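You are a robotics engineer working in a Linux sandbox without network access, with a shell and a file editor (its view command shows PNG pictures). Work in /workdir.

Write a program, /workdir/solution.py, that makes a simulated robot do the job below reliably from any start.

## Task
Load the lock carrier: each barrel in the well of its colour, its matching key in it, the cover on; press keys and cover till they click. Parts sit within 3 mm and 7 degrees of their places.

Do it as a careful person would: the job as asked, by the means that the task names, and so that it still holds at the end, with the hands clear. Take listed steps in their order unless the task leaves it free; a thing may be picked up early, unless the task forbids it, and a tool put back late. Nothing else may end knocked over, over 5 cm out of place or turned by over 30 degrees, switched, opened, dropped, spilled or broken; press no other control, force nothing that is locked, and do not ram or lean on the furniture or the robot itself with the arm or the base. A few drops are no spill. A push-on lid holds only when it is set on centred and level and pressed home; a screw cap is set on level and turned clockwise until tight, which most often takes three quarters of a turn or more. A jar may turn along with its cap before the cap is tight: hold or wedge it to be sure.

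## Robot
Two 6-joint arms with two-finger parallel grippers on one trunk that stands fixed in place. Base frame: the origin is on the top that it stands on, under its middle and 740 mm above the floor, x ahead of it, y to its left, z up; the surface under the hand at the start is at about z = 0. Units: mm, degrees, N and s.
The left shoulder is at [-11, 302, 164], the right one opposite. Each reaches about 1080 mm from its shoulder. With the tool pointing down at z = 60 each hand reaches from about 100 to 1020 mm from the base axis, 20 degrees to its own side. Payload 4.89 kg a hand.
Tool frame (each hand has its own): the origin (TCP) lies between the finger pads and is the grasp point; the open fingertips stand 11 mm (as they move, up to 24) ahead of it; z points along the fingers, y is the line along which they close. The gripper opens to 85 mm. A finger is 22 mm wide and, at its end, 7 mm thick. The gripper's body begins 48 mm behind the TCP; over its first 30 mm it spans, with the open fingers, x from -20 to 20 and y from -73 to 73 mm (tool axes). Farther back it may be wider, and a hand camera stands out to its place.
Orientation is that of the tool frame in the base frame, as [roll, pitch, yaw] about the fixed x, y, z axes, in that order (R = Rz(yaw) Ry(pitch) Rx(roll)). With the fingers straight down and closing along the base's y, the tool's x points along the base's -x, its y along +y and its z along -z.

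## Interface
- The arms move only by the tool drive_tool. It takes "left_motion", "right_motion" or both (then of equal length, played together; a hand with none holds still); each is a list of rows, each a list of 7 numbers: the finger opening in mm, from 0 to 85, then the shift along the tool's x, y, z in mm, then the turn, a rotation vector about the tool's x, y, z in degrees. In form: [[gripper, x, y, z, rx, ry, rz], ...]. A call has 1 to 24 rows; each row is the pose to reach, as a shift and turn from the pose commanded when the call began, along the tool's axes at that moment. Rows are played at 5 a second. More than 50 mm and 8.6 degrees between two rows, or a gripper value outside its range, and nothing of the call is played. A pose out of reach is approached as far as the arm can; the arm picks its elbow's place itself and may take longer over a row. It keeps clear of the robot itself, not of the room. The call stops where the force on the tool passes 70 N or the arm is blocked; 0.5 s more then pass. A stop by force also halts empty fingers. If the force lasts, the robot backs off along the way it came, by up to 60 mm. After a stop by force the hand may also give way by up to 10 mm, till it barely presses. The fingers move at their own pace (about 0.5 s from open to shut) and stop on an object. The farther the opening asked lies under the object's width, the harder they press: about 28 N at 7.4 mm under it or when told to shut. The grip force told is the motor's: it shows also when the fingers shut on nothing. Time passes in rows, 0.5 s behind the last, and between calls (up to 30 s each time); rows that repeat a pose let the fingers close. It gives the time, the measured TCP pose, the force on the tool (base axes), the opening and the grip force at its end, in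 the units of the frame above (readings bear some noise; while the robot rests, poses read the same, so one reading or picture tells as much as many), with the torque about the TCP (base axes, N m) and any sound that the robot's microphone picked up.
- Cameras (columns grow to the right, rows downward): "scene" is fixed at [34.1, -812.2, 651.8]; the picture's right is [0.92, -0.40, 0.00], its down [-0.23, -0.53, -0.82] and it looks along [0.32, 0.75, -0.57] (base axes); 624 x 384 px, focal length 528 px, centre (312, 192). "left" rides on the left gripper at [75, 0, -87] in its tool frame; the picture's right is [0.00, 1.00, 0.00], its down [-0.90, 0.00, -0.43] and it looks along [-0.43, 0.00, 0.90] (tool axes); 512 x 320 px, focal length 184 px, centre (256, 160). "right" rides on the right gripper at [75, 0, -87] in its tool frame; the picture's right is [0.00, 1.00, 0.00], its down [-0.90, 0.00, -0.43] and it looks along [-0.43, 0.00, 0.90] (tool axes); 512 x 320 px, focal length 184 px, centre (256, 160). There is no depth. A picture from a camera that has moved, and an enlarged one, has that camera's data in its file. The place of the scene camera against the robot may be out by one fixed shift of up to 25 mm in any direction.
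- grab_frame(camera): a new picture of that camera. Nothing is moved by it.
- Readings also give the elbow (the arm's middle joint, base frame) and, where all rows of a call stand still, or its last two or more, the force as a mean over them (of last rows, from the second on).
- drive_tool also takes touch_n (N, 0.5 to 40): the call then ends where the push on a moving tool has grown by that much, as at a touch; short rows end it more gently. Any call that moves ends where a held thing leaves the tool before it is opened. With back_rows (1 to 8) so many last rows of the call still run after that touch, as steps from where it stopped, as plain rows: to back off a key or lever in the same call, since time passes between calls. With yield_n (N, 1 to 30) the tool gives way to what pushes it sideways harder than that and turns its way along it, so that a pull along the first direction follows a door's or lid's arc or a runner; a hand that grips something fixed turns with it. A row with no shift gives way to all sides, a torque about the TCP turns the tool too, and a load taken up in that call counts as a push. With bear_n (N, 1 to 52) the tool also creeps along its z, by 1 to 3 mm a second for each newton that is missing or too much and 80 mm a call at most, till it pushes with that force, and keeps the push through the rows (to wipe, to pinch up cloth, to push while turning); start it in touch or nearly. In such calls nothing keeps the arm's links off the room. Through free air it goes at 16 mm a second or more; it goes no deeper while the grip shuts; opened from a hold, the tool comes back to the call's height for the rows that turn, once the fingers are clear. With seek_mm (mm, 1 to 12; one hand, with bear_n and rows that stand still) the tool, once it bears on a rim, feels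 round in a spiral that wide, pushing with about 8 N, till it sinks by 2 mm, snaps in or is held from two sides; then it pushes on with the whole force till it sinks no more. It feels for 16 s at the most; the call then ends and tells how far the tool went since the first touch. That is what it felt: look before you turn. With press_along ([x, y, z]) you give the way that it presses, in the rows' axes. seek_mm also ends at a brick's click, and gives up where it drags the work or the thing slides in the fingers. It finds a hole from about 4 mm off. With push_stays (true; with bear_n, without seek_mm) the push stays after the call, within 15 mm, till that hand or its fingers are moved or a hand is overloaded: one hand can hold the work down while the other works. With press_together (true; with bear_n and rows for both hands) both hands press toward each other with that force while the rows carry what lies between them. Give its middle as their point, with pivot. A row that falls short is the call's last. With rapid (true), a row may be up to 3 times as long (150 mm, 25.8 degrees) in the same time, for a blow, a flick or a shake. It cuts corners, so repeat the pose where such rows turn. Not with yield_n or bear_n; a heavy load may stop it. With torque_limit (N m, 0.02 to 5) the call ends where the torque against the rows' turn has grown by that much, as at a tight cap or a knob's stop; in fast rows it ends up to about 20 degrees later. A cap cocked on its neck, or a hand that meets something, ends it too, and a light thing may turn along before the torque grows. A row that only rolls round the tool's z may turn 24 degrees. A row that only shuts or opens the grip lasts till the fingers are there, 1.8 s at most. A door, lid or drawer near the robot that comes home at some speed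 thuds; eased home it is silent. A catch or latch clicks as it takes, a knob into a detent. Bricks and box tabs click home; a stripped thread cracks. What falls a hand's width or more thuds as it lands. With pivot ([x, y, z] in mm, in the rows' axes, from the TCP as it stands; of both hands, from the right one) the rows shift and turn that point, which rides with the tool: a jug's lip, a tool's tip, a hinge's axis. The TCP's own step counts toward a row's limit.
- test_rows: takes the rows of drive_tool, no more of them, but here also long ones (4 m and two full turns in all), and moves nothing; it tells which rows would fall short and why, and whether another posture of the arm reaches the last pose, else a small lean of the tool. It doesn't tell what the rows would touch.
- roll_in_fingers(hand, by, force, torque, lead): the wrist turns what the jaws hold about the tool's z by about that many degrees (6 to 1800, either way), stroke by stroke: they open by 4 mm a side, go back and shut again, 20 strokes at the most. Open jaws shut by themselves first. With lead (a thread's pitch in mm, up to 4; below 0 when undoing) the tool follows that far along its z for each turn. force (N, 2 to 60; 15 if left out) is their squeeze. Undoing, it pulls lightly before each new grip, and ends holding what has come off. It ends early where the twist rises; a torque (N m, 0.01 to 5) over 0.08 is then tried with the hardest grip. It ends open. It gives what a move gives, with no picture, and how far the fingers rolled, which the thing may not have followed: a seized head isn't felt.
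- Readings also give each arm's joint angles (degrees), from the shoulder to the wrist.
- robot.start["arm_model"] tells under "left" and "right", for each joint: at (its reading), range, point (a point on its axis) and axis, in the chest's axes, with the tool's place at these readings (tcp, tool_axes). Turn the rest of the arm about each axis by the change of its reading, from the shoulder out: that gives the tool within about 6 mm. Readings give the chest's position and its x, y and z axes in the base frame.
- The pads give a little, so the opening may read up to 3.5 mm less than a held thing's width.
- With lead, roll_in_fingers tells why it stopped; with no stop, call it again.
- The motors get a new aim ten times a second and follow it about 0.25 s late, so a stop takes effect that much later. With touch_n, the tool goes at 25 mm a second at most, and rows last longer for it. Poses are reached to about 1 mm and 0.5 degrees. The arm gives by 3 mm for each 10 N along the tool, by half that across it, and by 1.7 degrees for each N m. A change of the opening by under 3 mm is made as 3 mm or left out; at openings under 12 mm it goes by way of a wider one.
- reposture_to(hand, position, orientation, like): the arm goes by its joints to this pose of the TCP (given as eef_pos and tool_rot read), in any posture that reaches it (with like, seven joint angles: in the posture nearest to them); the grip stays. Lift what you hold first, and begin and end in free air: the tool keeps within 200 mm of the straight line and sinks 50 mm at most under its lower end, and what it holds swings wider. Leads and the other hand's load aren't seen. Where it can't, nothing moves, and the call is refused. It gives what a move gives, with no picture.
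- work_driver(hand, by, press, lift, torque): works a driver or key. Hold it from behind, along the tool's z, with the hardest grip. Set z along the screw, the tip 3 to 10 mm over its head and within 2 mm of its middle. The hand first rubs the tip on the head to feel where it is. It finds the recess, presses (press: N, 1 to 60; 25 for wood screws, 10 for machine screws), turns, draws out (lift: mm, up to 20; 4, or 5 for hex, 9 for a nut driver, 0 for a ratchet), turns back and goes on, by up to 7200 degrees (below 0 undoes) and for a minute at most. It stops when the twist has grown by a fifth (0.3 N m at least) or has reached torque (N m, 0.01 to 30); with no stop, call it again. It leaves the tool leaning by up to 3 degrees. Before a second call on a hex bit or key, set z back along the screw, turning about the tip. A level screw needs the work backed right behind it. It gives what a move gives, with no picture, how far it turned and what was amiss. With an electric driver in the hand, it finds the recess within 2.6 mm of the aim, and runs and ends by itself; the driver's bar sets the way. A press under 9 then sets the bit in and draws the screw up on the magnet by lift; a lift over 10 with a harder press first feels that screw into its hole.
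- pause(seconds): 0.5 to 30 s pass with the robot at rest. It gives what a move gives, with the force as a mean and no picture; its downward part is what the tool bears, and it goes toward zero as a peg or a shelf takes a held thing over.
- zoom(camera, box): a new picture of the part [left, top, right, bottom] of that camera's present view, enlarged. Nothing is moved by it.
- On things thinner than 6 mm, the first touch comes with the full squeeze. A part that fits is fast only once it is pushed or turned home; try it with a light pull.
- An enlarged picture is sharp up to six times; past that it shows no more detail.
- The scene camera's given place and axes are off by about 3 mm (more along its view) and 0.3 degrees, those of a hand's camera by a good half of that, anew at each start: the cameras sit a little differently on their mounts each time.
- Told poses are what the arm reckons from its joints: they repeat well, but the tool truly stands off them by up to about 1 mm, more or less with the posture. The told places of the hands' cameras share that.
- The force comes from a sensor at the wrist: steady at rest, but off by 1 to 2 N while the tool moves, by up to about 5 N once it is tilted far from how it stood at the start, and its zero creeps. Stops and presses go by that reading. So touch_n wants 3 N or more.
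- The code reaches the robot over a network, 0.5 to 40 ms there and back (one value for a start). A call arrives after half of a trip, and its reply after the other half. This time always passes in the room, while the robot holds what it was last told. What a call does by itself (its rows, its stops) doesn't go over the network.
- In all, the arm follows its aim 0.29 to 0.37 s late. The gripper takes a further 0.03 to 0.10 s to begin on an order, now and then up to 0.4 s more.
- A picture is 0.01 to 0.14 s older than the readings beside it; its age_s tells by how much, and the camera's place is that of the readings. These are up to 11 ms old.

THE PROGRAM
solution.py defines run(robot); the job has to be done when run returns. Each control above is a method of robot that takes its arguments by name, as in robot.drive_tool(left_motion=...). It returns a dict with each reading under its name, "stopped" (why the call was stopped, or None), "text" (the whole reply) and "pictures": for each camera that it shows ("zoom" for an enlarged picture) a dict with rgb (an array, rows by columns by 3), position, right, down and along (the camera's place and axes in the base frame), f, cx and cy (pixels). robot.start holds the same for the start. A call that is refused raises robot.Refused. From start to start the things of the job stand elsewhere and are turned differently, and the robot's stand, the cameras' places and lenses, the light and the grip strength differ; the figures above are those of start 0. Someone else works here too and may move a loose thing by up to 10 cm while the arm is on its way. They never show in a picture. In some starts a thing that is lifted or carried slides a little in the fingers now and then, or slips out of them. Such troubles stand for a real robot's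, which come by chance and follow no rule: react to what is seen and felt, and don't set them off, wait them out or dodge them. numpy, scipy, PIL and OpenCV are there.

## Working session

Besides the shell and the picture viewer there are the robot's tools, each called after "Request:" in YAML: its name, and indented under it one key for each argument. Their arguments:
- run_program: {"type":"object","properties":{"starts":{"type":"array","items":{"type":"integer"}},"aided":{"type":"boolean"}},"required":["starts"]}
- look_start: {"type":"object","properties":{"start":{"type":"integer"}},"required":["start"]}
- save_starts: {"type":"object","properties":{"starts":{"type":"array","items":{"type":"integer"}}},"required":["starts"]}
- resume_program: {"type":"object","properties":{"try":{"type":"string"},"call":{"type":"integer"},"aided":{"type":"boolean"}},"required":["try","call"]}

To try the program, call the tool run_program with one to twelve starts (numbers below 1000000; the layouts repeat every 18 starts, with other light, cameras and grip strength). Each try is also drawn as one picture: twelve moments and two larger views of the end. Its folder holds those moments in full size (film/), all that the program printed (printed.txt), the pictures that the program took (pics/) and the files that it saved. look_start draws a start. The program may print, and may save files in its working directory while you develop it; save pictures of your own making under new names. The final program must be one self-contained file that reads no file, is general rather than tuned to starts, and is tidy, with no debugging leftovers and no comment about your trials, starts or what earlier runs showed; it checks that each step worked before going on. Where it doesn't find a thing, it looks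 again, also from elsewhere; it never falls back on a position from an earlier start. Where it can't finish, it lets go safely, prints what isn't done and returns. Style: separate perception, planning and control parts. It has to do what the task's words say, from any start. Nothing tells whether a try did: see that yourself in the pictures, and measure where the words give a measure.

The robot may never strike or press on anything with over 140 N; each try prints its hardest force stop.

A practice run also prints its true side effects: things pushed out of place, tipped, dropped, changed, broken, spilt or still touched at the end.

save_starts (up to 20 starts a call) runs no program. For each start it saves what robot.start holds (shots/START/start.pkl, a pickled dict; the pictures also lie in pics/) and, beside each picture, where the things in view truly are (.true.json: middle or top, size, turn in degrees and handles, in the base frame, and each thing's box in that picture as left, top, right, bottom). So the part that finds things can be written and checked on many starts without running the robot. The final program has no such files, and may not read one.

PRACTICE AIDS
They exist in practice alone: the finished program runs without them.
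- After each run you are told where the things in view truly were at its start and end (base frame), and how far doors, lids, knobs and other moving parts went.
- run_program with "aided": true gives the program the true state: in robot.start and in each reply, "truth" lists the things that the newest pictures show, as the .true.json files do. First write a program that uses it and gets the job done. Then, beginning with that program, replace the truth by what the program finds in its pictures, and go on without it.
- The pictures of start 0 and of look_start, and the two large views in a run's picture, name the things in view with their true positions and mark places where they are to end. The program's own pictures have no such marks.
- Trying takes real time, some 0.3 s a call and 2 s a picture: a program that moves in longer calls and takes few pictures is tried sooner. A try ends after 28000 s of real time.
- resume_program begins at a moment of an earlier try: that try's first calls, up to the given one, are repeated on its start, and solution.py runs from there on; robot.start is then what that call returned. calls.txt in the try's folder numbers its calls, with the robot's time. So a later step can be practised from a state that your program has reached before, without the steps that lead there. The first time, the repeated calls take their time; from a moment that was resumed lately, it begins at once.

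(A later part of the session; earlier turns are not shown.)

View /tmp/m.png

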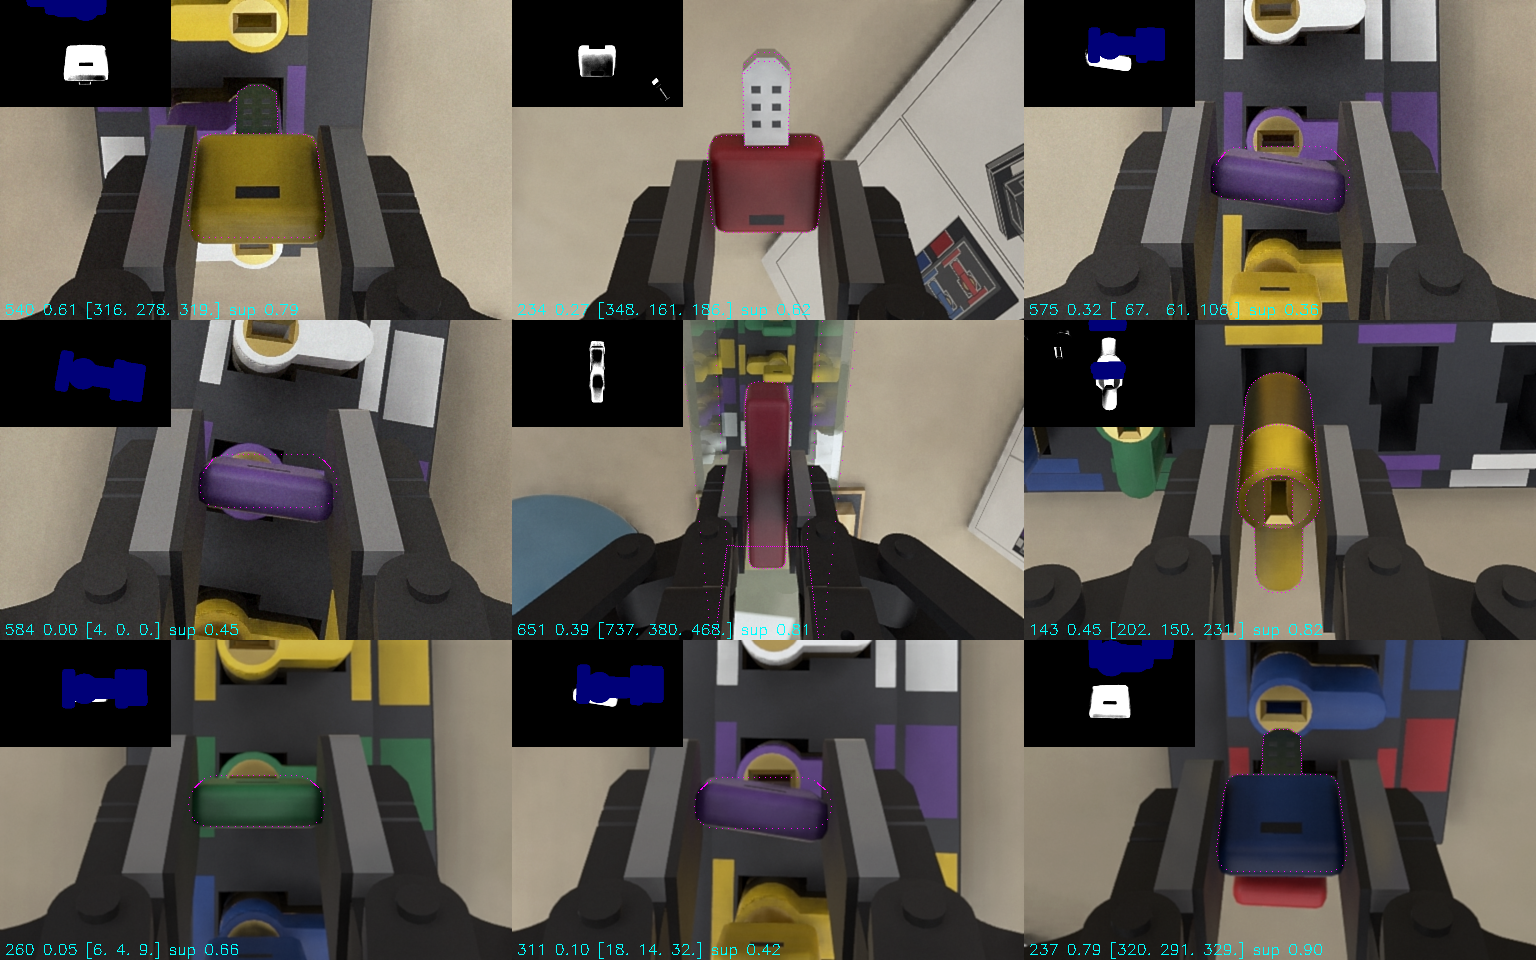

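```bash
cd /workdir; wc -l src/*.py; cat src/a_geometry.py src/b_shapes.py
```

```text
  113 src/a_geometry.py
  245 src/b_shapes.py
  357 src/c_vision.py
  321 src/d_things.py
  163 src/e_arm.py
  204 src/f_plan.py
  159 src/g_hand.py
  179 src/h_lookout.py
  260 src/i_job.py
 2001 total
"""Load the lock carrier: barrels into their wells, keys into the barrels, the cover on top.

The file has five parts: geometry, the shapes of the things, perception, planning and control,
followed by the job that ties them together. Lengths are in mm, angles in degrees, forces in N.
A pose is a 4 x 4 matrix in the base frame unless its name says otherwise.
"""
import contextlib
import functools
import itertools
from collections import namedtuple

import cv2
import numpy as np
from scipy import ndimage
from scipy.optimize import least_squares
from scipy.spatial import ConvexHull
from scipy.spatial.transform import Rotation

# ======================================================================================
# Geometry
# ======================================================================================

X, Y, Z = np.eye(3)


def frame(position=(0, 0, 0), rotation=np.eye(3)):
    pose = np.eye(4)
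    pose[:3, :3], pose[:3, 3] = rotation, position
    return pose


def shift(x, y, z):
    return frame((x, y, z))


def spin(axis, degrees):
    return frame(rotation=Rotation.from_rotvec(np.radians(degrees) * np.asarray(axis)).as_matrix())


def nudge(step):
    """The pose of a shift followed by a rotation vector (six numbers)."""
    return frame(step[:3], Rotation.from_rotvec(np.radians(step[3:6])).as_matrix())


def inverse(pose):
    return frame(-pose[:3, :3].T @ pose[:3, 3], pose[:3, :3].T)


def offset(start, end):
    """The six numbers for which start @ nudge(numbers) is end."""
    relative = inverse(start) @ end
    return np.r_[relative[:3, 3], np.degrees(Rotation.from_matrix(relative[:3, :3]).as_rotvec())]


def apart(first, second):
    """The distance and the angle between two poses."""
    step = offset(first, second)
    return np.linalg.norm(step[:3]), np.linalg.norm(step[3:])


def carry(pose, points):
    """Points taken from a frame into its parent; a stack of poses gives a stack of points."""
    if pose.ndim == 2:
        return np.asarray(points) @ pose[:3, :3].T + pose[:3, 3]
    return np.asarray(points) @ pose[:, :3, :3].transpose(0, 2, 1) + pose[:, None, :3, 3]


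def raised(pose, height):
    return shift(0, 0, height) @ pose


def unit(vectors):
    return vectors / np.maximum(np.linalg.norm(vectors, axis=-1, keepdims=True), 1e-9)


def dot(first, second):
    return (first * second).sum(-1)


def ramp(values, low, high):
    return np.clip((values - low) / (high - low), 0, 1)


def heading(vector):
    return np.degrees(np.arctan2(vector[1], vector[0]))


def lean(poses):
    """The angle between the z axis of a pose and the upward vertical."""
    return np.degrees(np.arccos(np.clip(poses[..., 2, 2], -1, 1)))


def on_floor(pose):
    """The level pose at z = 0 with the same place and heading."""
    return shift(*pose[:2, 3], 0) @ spin(Z, heading(pose[:3, 0]))


def between(start, end, stride, turn):
    """Poses on the straight way from start (left out) to end, no more than a stride and a turn apart."""
    step, (distance, angle) = offset(start, end), apart(start, end)
    count = int(max(distance / stride, angle / turn)) + 1
    return [start @ nudge(step * k / count) for k in range(1, count + 1)]


def spread_out(places, headings):
    """A level pose for every place and heading."""
    poses = np.tile(np.array([spin(Z, angle) for angle in headings]), (len(places), 1, 1))
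    poses[:, :3, 3] = np.repeat(places, len(headings), axis=0)
    return poses


def grid(*axes):
    return np.array(list(itertools.product(*axes)), float)


# ======================================================================================
# Shapes
# ======================================================================================

COLOURS = ("red", "blue", "green", "yellow", "purple", "white")

BARREL_HEIGHT, SLEEVE_FOOT, KEYWAY_Y = 41.0, 25.0, 8.0
BARREL_ROLL = np.degrees(np.arccos(3.5 / 19.5))
KEY_HEAD, KEY_BLADE = 24.0, 20.0
PLATE_TOP, CARRIER_TOP = 16.0, 34.0
WELL_X = np.arange(-90.0, 91.0, 36.0)
COVER_TOP, HANDLE_TOP = 75.0, 93.0
BOARD_TOP, KEY_SHOULDER, LEAFLET_TOP = 9.0, 30.0, 265.0


class Solid:
    """A convex body."""

    def __init__(self, corners, paint=None):
        self.corners, self.paint = np.asarray(corners, float), paint
        self.hull = ConvexHull(self.corners)
        self.planes = np.unique(self.hull.equations.round(5), axis=0)
        self.low, self.high = self.corners.min(0), self.corners.max(0)

    def moved(self, pose):
        return Solid(carry(pose, self.corners), self.paint)

    def distance(self, points):
        """A lower bound of the distance to the body; negative inside."""
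        return (points @ self.planes[:, :3].T + self.planes[:, 3]).max(-1)

    def top(self, points, margin=0.0):
        """The height of the body, grown sideways by the margin, over or under points; 0 beside it."""
        upward = np.where(np.abs(self.planes[:, 2]) < 1e-4, 1e-6, self.planes[:, 2])
        grown = self.planes[:, 3] - margin * np.hypot(*self.planes[:, :2].T)
        limits = -(points[..., :2] @ self.planes[:, :2].T + grown) / upward
        highest, lowest = limits[..., upward > 0].min(-1), limits[..., upward < 0].max(-1)
        return np.where(highest > lowest, highest, 0.0)

    def hides(self, points, eye, margin=0.0):
        """Which points lie behind the body, grown by the margin, as seen from the eye."""
        at_eye = self.planes[:, :3] @ eye + self.planes[:, 3] - margin
        slope = (points - eye) @ self.planes[:, :3].T
        with np.errstate(divide="ignore", invalid="ignore"):
            crossing = -at_eye / slope
        enters = np.where(slope < 0, crossing, 0).max(-1)
        leaves = np.where(slope >= 0, crossing, 1).min(-1)
        return np.maximum(enters, 0) < np.minimum(leaves, 1)

    def surface(self, spacing):
        """Evenly spread points of the surface, their normals and the area that each stands for."""
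        triangles = self.corners[self.hull.simplices]
        sides = triangles[:, 1:] - triangles[:, :1]
        areas = np.linalg.norm(np.cross(sides[:, 0], sides[:, 1]), axis=1) / 2
        count = int(areas.sum() / spacing ** 2) + 1
        index = np.arange(count) + 0.5
        chosen = np.searchsorted(np.cumsum(areas), index * areas.sum() / count)
        weights = np.outer(index, (0.7548777, 0.5698403)) % 1
        weights = np.where(weights.sum(1, keepdims=True) > 1, 1 - weights, weights)
        points = triangles[chosen, 0] + np.einsum("ij,ijk->ik", weights, sides[chosen])
        return points, self.hull.equations[chosen, :3], np.full(count, areas.sum() / count)

    def edges(self):
        """Each edge as its two ends and the normals of the faces that meet in it."""
        normals = self.hull.equations[:, :3]
        for face, (corners, neighbours) in enumerate(zip(self.hull.simplices, self.hull.neighbors)):
            for k, other in enumerate(neighbours):
                if other > face and normals[face] @ normals[other] < 0.9999:
                    yield (*self.corners[np.delete(corners, k)], normals[face], normals[other])


def box(xs, ys, zs, paint=None):
    return Solid(grid(xs, ys, zs), paint)


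def rounded_box(xs, ys, zs, radius, paint):
    ball = unit(grid(*[(-1, -0.4, 0, 0.4, 1)] * 3))
    ball = ball[np.abs(ball).sum(1) > 0.5]
    middles = grid(*[(low + radius, high - radius) for low, high in (xs, ys, zs)])
    return Solid(np.unique((middles[:, None] + radius * ball).reshape(-1, 3).round(4), axis=0), paint)


def ring(radius, y, sides=32):
    angles = np.arange(sides) * 2 * np.pi / sides
    return np.c_[radius * np.cos(angles), y + radius * np.sin(angles)]


def rectangle(x, y, width, length):
    return np.array([x, y]) + np.array([(-1, -1), (1, -1), (1, 1), (-1, 1)]) * (width / 2, length / 2)


def at_height(outline, z):
    return np.c_[outline, np.full(len(outline), z)]


def prism(outline, low, high, paint=None):
    return Solid(np.r_[at_height(outline, low), at_height(outline, high)], paint)


def skin(solids, spacing):
    """Points all over some solids."""
    return np.concatenate([np.r_[solid.corners, solid.surface(spacing)[0]] for solid in solids])


class Shape:
    """A thing made of convex solids, with flat marks (outline, height, paint) on its upper faces.

    It is kept as painted points of its surface, which serve to find it in a picture, as points
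    along its edges, which serve to measure it, and as plain blocks, which the hands keep clear of.
    """

    def __init__(self, solids, marks=(), spacing=2.0, edge_spacing=1.0, outlined=None):
        self.solids = solids
        self.corners = np.concatenate([solid.corners for solid in solids])
        self.middle = (self.corners.min(0) + self.corners.max(0)) / 2
        self.spacing = spacing
        self.opaque = [solid for solid in solids if solid.paint != "glass"]
        self.blocks = [solid if len(solid.planes) <= 6 else box(*zip(solid.low, solid.high)) for solid in solids]
        self.skin = skin(self.blocks, 3 * spacing)
        self._sample_surface(marks, spacing)
        self._sample_edges(solids if outlined is None else outlined, marks, edge_spacing)
        self.probes = np.r_[self.corners[(grid(*[(-1, 0, 1)] * 3) @ self.corners.T).argmax(1)], self.points[:100]]

    def _buried(self, points, paint=None):
        return np.any([solid.distance(points) < -0.01 for solid in self.solids if paint in (None, solid.paint)], axis=0)

    def _sample_surface(self, marks, spacing):
        samples = [solid.surface(spacing * (1 if solid in self.opaque else 4)) for solid in self.solids]
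        points, normals, areas = (np.concatenate(part) for part in zip(*samples))
        paints = np.repeat([solid.paint for solid in self.solids], [len(s[0]) for s in samples]).astype(object)
        for outline, z, paint in marks:
            paints[prism(outline, z - 0.1, z + 0.1).distance(points) < 0] = paint
        bare = ~self._buried(points + 0.3 * normals)
        order = np.random.default_rng(0).permutation(np.flatnonzero(bare))
        self.points, self.normals, self.areas, self.paints = (a[order] for a in (points, normals, areas, paints))

    def _sample_edges(self, solids, marks, spacing):
        edges = [(*edge, edge[2] @ edge[3] < 0.6, solid.paint) for solid in solids for edge in solid.edges()]
        for outline, z, _ in marks:
            corners = at_height(outline, z)
            edges += [(a, b, Z, Z, True, None) for a, b in zip(corners, np.roll(corners, 1, axis=0))]
        rows = [np.zeros((0, 13))]
        for a, b, first, second, sharp, paint in edges:
            count = max(1, round(np.linalg.norm(b - a) / spacing))
            points = a + np.outer((np.arange(count) + 0.5) / count, b - a)
            lost = self._buried(points + 0.15 * unit(first + second))
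            if paint and sharp:
                lost |= self._buried(points + 0.15 * (first - second), paint)
                lost |= self._buried(points + 0.15 * (second - first), paint)
            rows.append(np.c_[points, np.tile(np.r_[unit(b - a), first, second, sharp], (count, 1))][~lost])
        rows = np.concatenate(rows)
        self.edge_points, self.edge_tangents = rows[:, :3], rows[:, 3:6]
        self.edge_normals, self.edge_sharp = rows[:, 6:12].reshape(-1, 2, 3), rows[:, 12] > 0

    def visible_edges(self, eye):
        """The edge points that show from an eye in the shape's frame: creases and the outline."""
        facing = np.einsum("ijk,ik->ij", self.edge_normals, eye - self.edge_points) > 0
        shown = np.flatnonzero(np.where(self.edge_sharp, facing.any(1), facing[:, 0] != facing[:, 1]))
        for solid in self.opaque:
            shown = shown[~solid.hides(self.edge_points[shown], eye, -0.05)]
        return shown

    def resting(self, rotation):
        """The shape turned like this, with its middle over the origin and its foot at z = 0."""
        middle = carry(rotation, self.middle)
        return shift(-middle[0], -middle[1], -carry(rotation, self.corners)[:, 2].min()) @ rotation


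def barrel_shape():
    """Origin in the middle of the foot, the round end with the keyway toward +y."""
    def profile(less):
        return ring(8.5 - less, KEYWAY_Y), np.r_[ring(5 - less / 2, -11.5 + less / 2, 16), rectangle(0, 0, 10 - less, 8)]
    solids = [prism(outline, 0, SLEEVE_FOOT, "brass") for outline in profile(0)]
    solids += [prism(outline, SLEEVE_FOOT, BARREL_HEIGHT, "own") for outline in profile(0.2)]
    marks = [(ring(6.6, KEYWAY_Y), BARREL_HEIGHT, "brass"), (rectangle(0, KEYWAY_Y, 5.65, 11.1), BARREL_HEIGHT, "hole")]
    return Shape(solids, marks, spacing=1.8)


def key_shape():
    """Origin at the shoulder, the blade toward -z, the flat sides facing along x."""
    blade = np.r_[grid((-1.25, 1.25), (-4, 4), (0, 3 - KEY_BLADE)), grid((-1.25, 1.25), (-1.8, 1.8), [-KEY_BLADE])]
    return Shape([rounded_box((-3.5, 3.5), (-11, 11), (0, KEY_HEAD), 3.0, "own"), Solid(blade, "steel")], spacing=1.4)


def well_labels(x):
    """The outlines and heights of the coloured labels beside a well."""
    return [(rectangle(x, y, 26.1, 5.6), CARRIER_TOP) for y in (-21, 21)] + [(rectangle(x, -36, 26.1, 14.5), PLATE_TOP)]


def carrier_shape():
    """Origin in the middle of the foot, the wells in a row along x, their wide ends toward +y."""
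    plate = box((-124.6, 124.6), (-44.8, 44.8), (0, PLATE_TOP), "dark")
    block = box((-113, 113), (-24, 24), (PLATE_TOP, CARRIER_TOP), "dark")
    marks = [(*label, "label") for x in WELL_X for label in well_labels(x)]
    return Shape([plate, block], marks, spacing=3.0, edge_spacing=2.5, outlined=[])


def cover_shape():
    """Origin in the middle of the open rim. Only the handle is opaque."""
    handle = rounded_box((-35, 35), (-7, 7), (COVER_TOP, HANDLE_TOP), 3.0, "own")
    shell = box((-117, 117), (-28, 28), (0, COVER_TOP), "glass")
    return Shape([handle, shell], spacing=2.5, edge_spacing=1.5, outlined=[handle])


def board_shape():
    """The barrels' board, with its dark mat. Origin in the middle of the foot."""
    mat = (rectangle(0, 0, 180, 240), BOARD_TOP, "dark")
    return Shape([box((-95, 95), (-125, 125), (0, BOARD_TOP), "wood")], [mat], spacing=6.0, edge_spacing=4.0, outlined=[])


def leaflet_sheet(height):
    """The leaflet on its stand, up to a height. Origin in the middle of its front foot, leaning back toward +x."""
    back = height * np.tan(np.radians(30))
    return Solid(np.r_[grid((0, 35), (-210, 210), [0]), grid((back, back + 35), (-210, 210), [height])], "print")


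BARREL, KEY, CARRIER, COVER = barrel_shape(), key_shape(), carrier_shape(), cover_shape()
BOARD = board_shape()
LEAFLET = Shape([leaflet_sheet(LEAFLET_TOP)], spacing=10.0, outlined=[])
LEAFLET_FOOT = Shape([leaflet_sheet(35), box((-30, 30), (-260, 260), (-1, 0), "table")], spacing=5.0, outlined=[])
KEY_SOCKET = Shape([box((-22.5, 22.5), (-28.5, 28.5), (-KEY_SHOULDER, 0), "wood"),
                    box((-33, 33), (-39, 39), (-KEY_SHOULDER, BOARD_TOP - KEY_SHOULDER), "wood")], spacing=8.0, outlined=[])


def fingertip(opening):
    """How far the fingertips stand ahead of the TCP."""
    return np.sqrt(57.0 ** 2 - (opening / 2 - 5.5) ** 2) - 32.4


def finger_solids(opening):
    """The fingers and their links in the tool frame."""
    tip, half = fingertip(opening), opening / 2
    pad = grid((-11, 11), (half, half + 7.5), (tip - 38, tip))
    back = grid((-7.5, 7.5), (half + 7, half + 13), (tip - 38, tip - 5))
    link = np.r_[grid((-14, 14), (half + 1, half + 20), [tip - 37]), grid((-17, 17), [half + 32], [tip - 47]),
                 grid((-20, 20), (8, 69), [-80])]
    return [Solid(corners * (1, side, 1)) for corners in (pad, back, link) for side in (1, -1)]


PALM = box((-20, 20), (-42, 42), (-98, -47))
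HAND_BODY = [PALM, prism(ring(38, 0, 12), -215, -96), box((-56, -28), (-18, 18), (-124, -80)),
             box((-14, 14), (-14, 14), (-14, 14)).moved(shift(81, 0, -99) @ spin(Y, -25.5)),
             Solid(np.r_[grid([36], (-7, 7), (-127, -112)), grid([72], (-7, 7), (-112, -97))])]
```

```bash
cd /workdir; cat src/c_vision.py
```

```text
# ======================================================================================
# Perception: pictures
# ======================================================================================

PICTURE_SIZE = np.array([512, 320])
TABLE_TINT = np.exp([0.15, 0.0, -0.30])

# Hue (middle, half width) and saturation (rising from, to, falling from, to) in log-chroma.
PAINTS = {"red": (3, 22, 1.1, 1.7, 8, 9), "maroon": (11, 22, 0.6, 0.95, 1.65, 2.0),
          "purple": (64, 24, 0.5, 0.9, 8, 9), "blue": (119, 22, 0.45, 0.8, 8, 9),
          "green": (211, 35, 0.5, 0.9, 8, 9), "yellow": (277, 20, 1.15, 1.75, 8, 9),
          "brass": (283, 26, 0.45, 0.85, 1.4, 2.2), "table": (297, 30, 0.16, 0.24, 0.43, 0.52)}


def linear_light(rgb):
    return (np.asarray(rgb, np.float32) / 255) ** 2.2


def log_chroma(light):
    logs = np.log(cv2.GaussianBlur(light, (0, 0), 0.8) + 0.002)
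    return logs[..., 0] - logs[..., 1], logs[..., 2] - logs[..., 1], logs.max(-1)


def camera_pose(picture):
    axes = np.array([picture["right"], picture["down"], picture["along"]], float).T
    return frame(picture["position"], Rotation.from_matrix(axes).as_matrix())


class Eye:
    """A hand's camera: its told mount, the error of that mount and its colour cast."""

    def __init__(self, picture, tool):
        self.mount = inverse(tool) @ camera_pose(picture)
        self.focal = picture["f"]
        self.error = np.zeros(6)
        self.calibrated = False
        self.cast = np.ones(3, np.float32)

    def balance(self, picture):
        """Take the colour cast from a wide picture in which the table is the largest beige thing."""
        red, blue, level = log_chroma(linear_light(picture["rgb"]))
        beige = (level > -2.2) & (level < -0.03) & (abs(red - 0.18) < 0.3) & (abs(blue + 0.42) < 0.3)
        if beige.mean() < 0.05:
            return
        counts, reds, blues = np.histogram2d(red[beige], blue[beige], 30)
        row, column = np.unravel_index(ndimage.gaussian_filter(counts, 1).argmax(), counts.shape)
        beige &= (abs(red - reds[row]) < 0.06) & (abs(blue - blues[column]) < 0.06)
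        self.cast = (np.exp([np.median(red[beige]), 0, np.median(blue[beige])]) / TABLE_TINT).astype(np.float32)


class View:
    """One picture of a hand's camera."""

    def __init__(self, eye, picture, opening):
        self.eye = eye
        self.told = camera_pose(picture)
        self.tool = self.told @ inverse(eye.mount)
        self.focal, self.centre = picture["f"], np.array([picture["cx"], picture["cy"]])
        self.light = linear_light(picture["rgb"]) / eye.cast
        self.size = np.array(self.light.shape[1::-1])
        self.hand = finger_solids(opening) + [PALM]
        red, blue, self.level = log_chroma(self.light)
        self.greenness = cv2.GaussianBlur(-red - 0.52 * blue, (0, 0), 1.0)
        self.glaring = np.asarray(picture["rgb"]).min(-1) > 244
        self.hue, self.saturation = np.degrees(np.arctan2(blue, red)), np.hypot(red, blue)
        self.free = ~self.covered([carry(self.tool, solid.corners) for solid in self.hand], 1 if eye.calibrated else 4)
        self._maps, self.ignored = {}, {}
        table = self.free & (self._tinted("table") > 0.5) & (self.level > -2.5)
        self.level -= np.median(self.level[table]) if table.mean() > 0.03 else np.percentile(self.level, 99) - 0.3

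    @property
    def pose(self):
        return self.told @ nudge(self.eye.error)

    @property
    def position(self):
        return self.pose[:3, 3]

    def project(self, points, pose=None):
        local = carry(inverse(self.pose if pose is None else pose), points)
        return self.centre + self.focal * local[..., :2] / np.maximum(local[..., 2:], 1.0)

    def meet(self, pixels, height):
        """Where the rays of these pixels meet a level plane."""
        pose, slopes = self.pose, (np.asarray(pixels, float) - self.centre) / self.focal
        rays = slopes @ pose[:3, :2].T + pose[:3, 2]
        return pose[:3, 3] + rays * ((height - pose[2, 3]) / np.minimum(rays[..., 2], -0.02))[..., None]

    def scale(self, point):
        """Pixels per mm at a point."""
        return self.focal / max(carry(inverse(self.pose), point)[2], 20.0)

    def covered(self, bodies, border):
        """The pixels that convex bodies (their corners) cover, with a border of some pixels."""
        mask = np.zeros(self.light.shape[:2], np.uint8)
        for corners in bodies:
            outline = cv2.convexHull(np.clip(self.project(corners), -9999, 9999).astype(np.int32))
            cv2.fillConvexPoly(mask, outline, 1)
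            cv2.polylines(mask, [outline], True, 1, int(2 * border) + 1)
        return mask > 0

    def blank(self, paint, bodies):
        """From now on, take no notice of a paint where these bodies (their corners) are."""
        if bodies:
            self.ignored[paint] = self.covered(bodies, 2.0 * self.scale(bodies[0][0]) + 1)
            kept = self.paint(paint) * ~self.ignored[paint]
            self._maps = {key: likeness for key, likeness in self._maps.items() if key[0] != paint} | {(paint, 0): kept}

    def _tinted(self, paint):
        hue, width, *steps = PAINTS[paint]
        away = np.abs((self.hue - hue + 180) % 360 - 180)
        return (ramp(away, width * 1.3, width * 0.7) * ramp(self.saturation, *steps[:2])
                * ramp(self.saturation, steps[3], steps[2]))

    def _likeness(self, paint):
        grey = ramp(self.saturation, 0.26, 0.15)
        if paint == "white":
            return np.maximum(grey * ramp(self.level, -1.1, -0.5), self.glaring)
        if paint == "glass":
            return ramp(self.greenness, 0.05, 0.11) * ramp(self.greenness, 0.5, 0.35)
        if paint == "wood":
            return 1 - self.paint("dark")
        if paint == "print":
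            return ramp(self.saturation, 0.26, 0.15) * ramp(self.level, -1.5, -1.0) * 0.5 + 0.5 * (1 - self.paint("table"))
        if paint == "steel":
            return grey * ramp(self.level, -1.9, -1.3)
        if paint == "dark":
            return ramp(self.saturation, 0.7, 0.4) * ramp(self.level, -0.9, -1.4)
        if paint == "hole":
            return np.maximum(ramp(self.level, -0.6, -1.3), 0.6 * self.paint("brass"))
        if paint == "label":
            return np.max([self.paint(colour) for colour in COLOURS], axis=0)
        if paint == "brass":
            return np.maximum(self._tinted(paint), 0.45 * ramp(self.level, -1.4, -2.0) * ramp(self.saturation, 1.0, 0.7))
        lit = ramp(self.level, -1.2, -0.8) if paint == "table" else ramp(self.level, -4.2, -3.4)
        return self._tinted(paint) * lit

    def paint(self, paint, blur=0):
        """How much each pixel looks like a paint, from 0 to 1."""
        if (paint, blur) not in self._maps:
            self._maps[paint, blur] = (cv2.GaussianBlur(self.paint(paint), (0, 0), blur) if blur
                                       else self._likeness(paint).astype(np.float32))
        return self._maps[paint, blur]

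    def lookup(self, points):
        """The rows and columns of points, and which of them are in the picture and beside the hand."""
        pixels = np.floor(self.project(points))
        inside = ((pixels >= 0) & (pixels < self.size)).all(-1)
        columns, rows = np.moveaxis(np.clip(pixels, 0, self.size - 1).astype(int), -1, 0)
        return rows, columns, inside & self.free[rows, columns]

    def hidden(self, points, others, grown=0.6):
        """Which points lie behind the hand or behind the other things (shape and pose)."""
        behind = np.zeros(len(points), bool)
        bodies = [(self.hand, self.tool, 0.3)]
        bodies += [(shape.opaque, pose, grown) for shape, pose in others]
        for solids, pose, margin in bodies:
            local, eye = carry(inverse(pose), points), carry(inverse(pose), self.position)
            for solid in solids:
                behind |= solid.hides(local, eye, margin)
        return behind

    def blobs(self, paint, height, least, most):
        """The middles (pixels) of the patches of a paint whose area, at that height, is in range."""
        mask = ((self.paint(paint) > 0.5) & self.free).astype(np.uint8)
        _, _, stats, middles = cv2.connectedComponentsWithStats(mask)
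        found = []
        for pixels, middle in zip(stats[1:, cv2.CC_STAT_AREA], middles[1:] + 0.5):
            place = self.meet(middle, height)
            if pixels >= 5 and on_table(place) and least < pixels / self.scale(place) ** 2 < most:
                found.append((pixels, middle))
        return [middle for _, middle in sorted(found, key=lambda item: -item[0])[:25]]


def on_table(point):
    """Whether a point is in the stretch of table that the hands work on."""
    return 0 < point[0] < 640 and abs(point[1]) < 560


# ======================================================================================
# Perception: matching shapes by their paints
# ======================================================================================

PAINT_WEIGHTS = {"own": 1.0, "brass": 0.6, "hole": 1.5, "steel": 0.1, "dark": 0.3, "label": 1.5,
                 "glass": 0.08, "wood": 0.3, "print": 1.0, "table": 1.0}


def paint_areas(view, shape, colour, poses, count=None):
    """For each paint and pose: the area that should show in the view, and the part that does."""
    points, normals = carry(poses, shape.points[:count]), shape.normals[:count] @ poses[:, :3, :3].transpose(0, 2, 1)
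    rows, columns, seen = view.lookup(points)
    shown = shape.areas[:count] * seen * np.maximum(dot(normals, unit(view.position - points)), 0)
    shown *= len(shape.points) / points.shape[1]
    blur = round(0.25 * shape.spacing * view.scale(points[0, 0]))
    areas = {}
    for paint in set(shape.paints[:count]):
        part, name = shape.paints[:count] == paint, colour if paint == "own" else paint
        pixels = rows[:, part], columns[:, part]
        heeded = shown[:, part] * ~view.ignored[name][pixels] if name in view.ignored else shown[:, part]
        areas[paint] = heeded.sum(1), (heeded * view.paint(name, blur)[pixels]).sum(1)
    return areas


def paint_score(view, shape, colour, poses, count=None):
    """For each pose: the area that bears the right paint less the area that doesn't."""
    return np.concatenate([sum(PAINT_WEIGHTS[paint] * (right - 0.42 * shown) for paint, (shown, right)
                               in paint_areas(view, shape, colour, poses[k:k + 300], count).items())
                           for k in range(0, len(poses), 300)])


def paint_share(view, shape, paint, pose):
    """The area of a paint that should show, and the share of it that does."""
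    shown, right = paint_areas(view, shape, "white", pose[None])[paint]
    return shown[0], right[0] / max(shown[0], 1e-6)


def own_areas(view, shape, colour, pose):
    """The area of a thing's own colour: as it should show, as it does, and as there is round about."""
    shown, right = paint_areas(view, shape, colour, pose[None])["own"]
    corners = carry(pose, np.concatenate([solid.corners for solid in shape.solids if solid.paint == "own"]))
    scale = view.scale(corners.mean(0))
    return shown[0], right[0], view.paint(colour)[view.covered([corners], 5 * scale) & view.free].sum() / scale ** 2


def improve(view, shape, colour, pose, spread, pivot=None, rounds=7, count=700):
    """The best pose near the given one. The spread is along and about the axes of a pivot frame."""
    random = np.random.default_rng(1)
    pivot = frame(carry(pose, shape.middle)) if pivot is None else pivot
    mean, spread = np.zeros(6), np.asarray(spread, float)
    for _ in range(rounds):
        steps = mean + spread * random.standard_normal((90, 6))
        steps[0] = mean
        moves = np.tile(np.eye(4), (len(steps), 1, 1))
        moves[:, :3, :3], moves[:, :3, 3] = Rotation.from_rotvec(np.radians(steps[:, 3:])).as_matrix(), steps[:, :3]
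        best = steps[np.argsort(-paint_score(view, shape, colour, pivot @ moves @ inverse(pivot) @ pose, count))[:12]]
        mean, spread = best[:6].mean(0), 0.3 * spread + 0.8 * best.std(0)
    return pivot @ nudge(mean) @ inverse(pivot) @ pose


def guesses_at(view, pixel, anchor, rests, step):
    """Every resting pose and heading that puts the anchor point of a shape on the ray of a pixel."""
    turns = spread_out(np.zeros((1, 3)), np.arange(0, 360, step))
    poses = (turns[None] @ np.array(rests)[:, None]).reshape(-1, 4, 4)
    anchors = carry(poses, [anchor])[:, 0]
    poses[:, :3, 3] += view.meet(np.tile(pixel, (len(poses), 1)), anchors[:, 2]) - anchors
    return poses


def best_guesses(view, shape, colour, guesses, keep, spread=(3, 3, 0, 0, 0, 9), count=450):
    """The most promising of many poses, each improved on the table's plane, the best first."""
    chosen = []
    for index in np.argsort(-paint_score(view, shape, colour, guesses, count))[:40 * keep]:
        gaps = [apart(guesses[index], other) for other in chosen]
        if len(chosen) < keep and all(distance > 8 or angle > 35 for distance, angle in gaps):
            chosen.append(guesses[index])
    improved = np.array([improve(view, shape, colour, pose, spread, rounds=6, count=count) for pose in chosen])
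    return improved[np.argsort(-paint_score(view, shape, colour, improved))]


# ======================================================================================
# Perception: measuring shapes by their edges
# ======================================================================================

READINGS_PER_VIEW, EDGE_ERROR = 16, 0.2


class Trace:
    """Where the edges of a shape lie in a view, searched within a reach (mm) of a guess."""

    def __init__(self, view, shape, pose, reach, others=()):
        self.view = view
        shown = shape.visible_edges(carry(inverse(pose), view.position))
        world = carry(pose, shape.edge_points[shown])
        pixels = view.project(world)
        along = view.project(world + 0.1 * shape.edge_tangents[shown] @ pose[:3, :3].T) - pixels
        self.scale = view.scale(carry(pose, shape.middle))
        keep = ((pixels > 4) & (pixels < view.size - 4)).all(1) & ~view.hidden(world, others)
        keep &= np.linalg.norm(along, axis=1) > 0.02 * self.scale
        self.points, pixels, along = shape.edge_points[shown][keep], pixels[keep], unit(along[keep])
        self.normals = along[:, ::-1] * (1, -1)
        self.reach = max(reach * self.scale, 1.6)
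        offsets, self.weights = self._search(pixels, along) if keep.any() else (np.zeros(0), np.zeros(0))
        self.pixels = pixels + offsets[:, None] * self.normals

    def _search(self, pixels, along):
        steps = np.arange(-np.ceil(self.reach) - 4, np.ceil(self.reach) + 4.1, 0.5)
        lines = pixels[:, None] + steps[:, None] * self.normals[:, None] - 0.5
        profile = np.mean([cv2.remap(self.view.light, (lines + side * along[:, None]).astype(np.float32), None,
                                     cv2.INTER_CUBIC, borderMode=cv2.BORDER_REPLICATE) for side in (-1, 0, 1)], axis=0)
        slope = np.linalg.norm(ndimage.gaussian_filter1d(profile, 1.8, axis=1, order=1), axis=2)
        brightness = np.linalg.norm(ndimage.gaussian_filter1d(profile, 4, axis=1), axis=2)
        contrast = slope / (brightness + 0.03)
        peak = (slope > np.roll(slope, 1, 1)) & (slope >= np.roll(slope, -1, 1)) & (np.abs(steps) <= self.reach)
        merit = peak * np.sqrt(contrast) * np.exp(-0.7 * (steps / self.reach) ** 2)
        rows, best = np.arange(len(pixels)), merit.argmax(1).clip(1, len(steps) - 2)
        before, at, after = (slope[rows, best + k] for k in (-1, 0, 1))
        fine = np.clip(0.25 * (before - after) / np.minimum(before - 2 * at + after, -1e-9), -0.5, 0.5)
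        return steps[best] + fine, peak[rows, best] * ramp(contrast[rows, best], 0.008, 0.04)

    def misses(self, pose, camera=None):
        return ((self.view.project(carry(pose, self.points), camera) - self.pixels) * self.normals).sum(1)

    def residuals(self, pose):
        """Robust misses in units of their likely error. A whole view counts as a few independent readings."""
        width = max(self.reach / 4, 0.5)
        misses = self.misses(pose) / width
        worth = self.weights * READINGS_PER_VIEW / max(self.weights.sum(), 60)
        return np.sign(misses) * np.sqrt(np.log1p(misses ** 2) * worth) * width / max(EDGE_ERROR * self.scale, 0.35)

    def support(self, pose):
        """The share of the edge points that have an edge of the picture on them."""
        close = np.abs(self.misses(pose)) < max(0.8, 0.2 * self.scale)
        return float(np.sum(close & (self.weights > 0.2)) / max(len(close), 20))


def measure(view, shape, pose, spread, pivot=None, expected=None, reaches=(2.2, 1.3, 0.8, 0.5), others=()):
    """The pose that fits the edges best, and their support.

    The spread tells how far the pose is likely to be from the expected one, along and about
    the axes of a pivot frame.
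    """
    expected = pose if expected is None else expected
    pivot = frame(carry(expected, shape.middle)) if pivot is None else pivot
    rest = inverse(pivot) @ expected
    step = offset(pivot, pose @ inverse(rest))
    for reach in reaches:
        trace = Trace(view, shape, pivot @ nudge(step) @ rest, reach, others)

        def residuals(trial):
            return np.r_[trace.residuals(pivot @ nudge(trial - 100) @ rest), (trial - 100) / spread]

        step = least_squares(residuals, step + 100, method="lm", diff_step=1e-6, xtol=1e-5, max_nfev=90).x - 100
    pose = pivot @ nudge(step) @ rest
    return pose, trace.support(pose)


def calibrate(views, carrier, others):
    """The error of a camera's mount and the carrier's pose that make views of it agree, and their mismatch (mm)."""
    poses = [measure(view, CARRIER, improve(view, CARRIER, None, carrier, (2, 2, 0, 0, 0, 0.7), count=2500),
                     (9, 9, 9, 2, 2, 3), reaches=(2.5, 1.3, 0.7), others=others)[0] for view in views]
    traces = [Trace(view, CARRIER, pose, 0.7, others) for view, pose in zip(views, poses)]
    weights = [0.3 * trace.weights * (np.abs(trace.misses(pose)) < 1) for trace, pose in zip(traces, poses)]
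    carrier = on_floor(carrier)

    def misses(trial):
        return [trace.misses(carrier @ nudge(trial[6:]), trace.view.told @ nudge(trial[:6])) for trace in traces]

    def residuals(trial):
        likely = (2, 2, 2, 0.25, 0.25, 0.25, 9, 9, 0.7, 0.1, 0.1, 5)
        return np.concatenate([miss * weight for miss, weight in zip(misses(trial), weights)] + [trial / likely])

    solution = least_squares(residuals, np.zeros(12), method="lm").x
    mismatch = max(np.median(np.abs(miss)) / trace.scale if len(miss) > 40 else np.inf
                   for miss, trace in zip(misses(solution), traces))
    return solution[:6], carrier @ nudge(solution[6:]), mismatch
```

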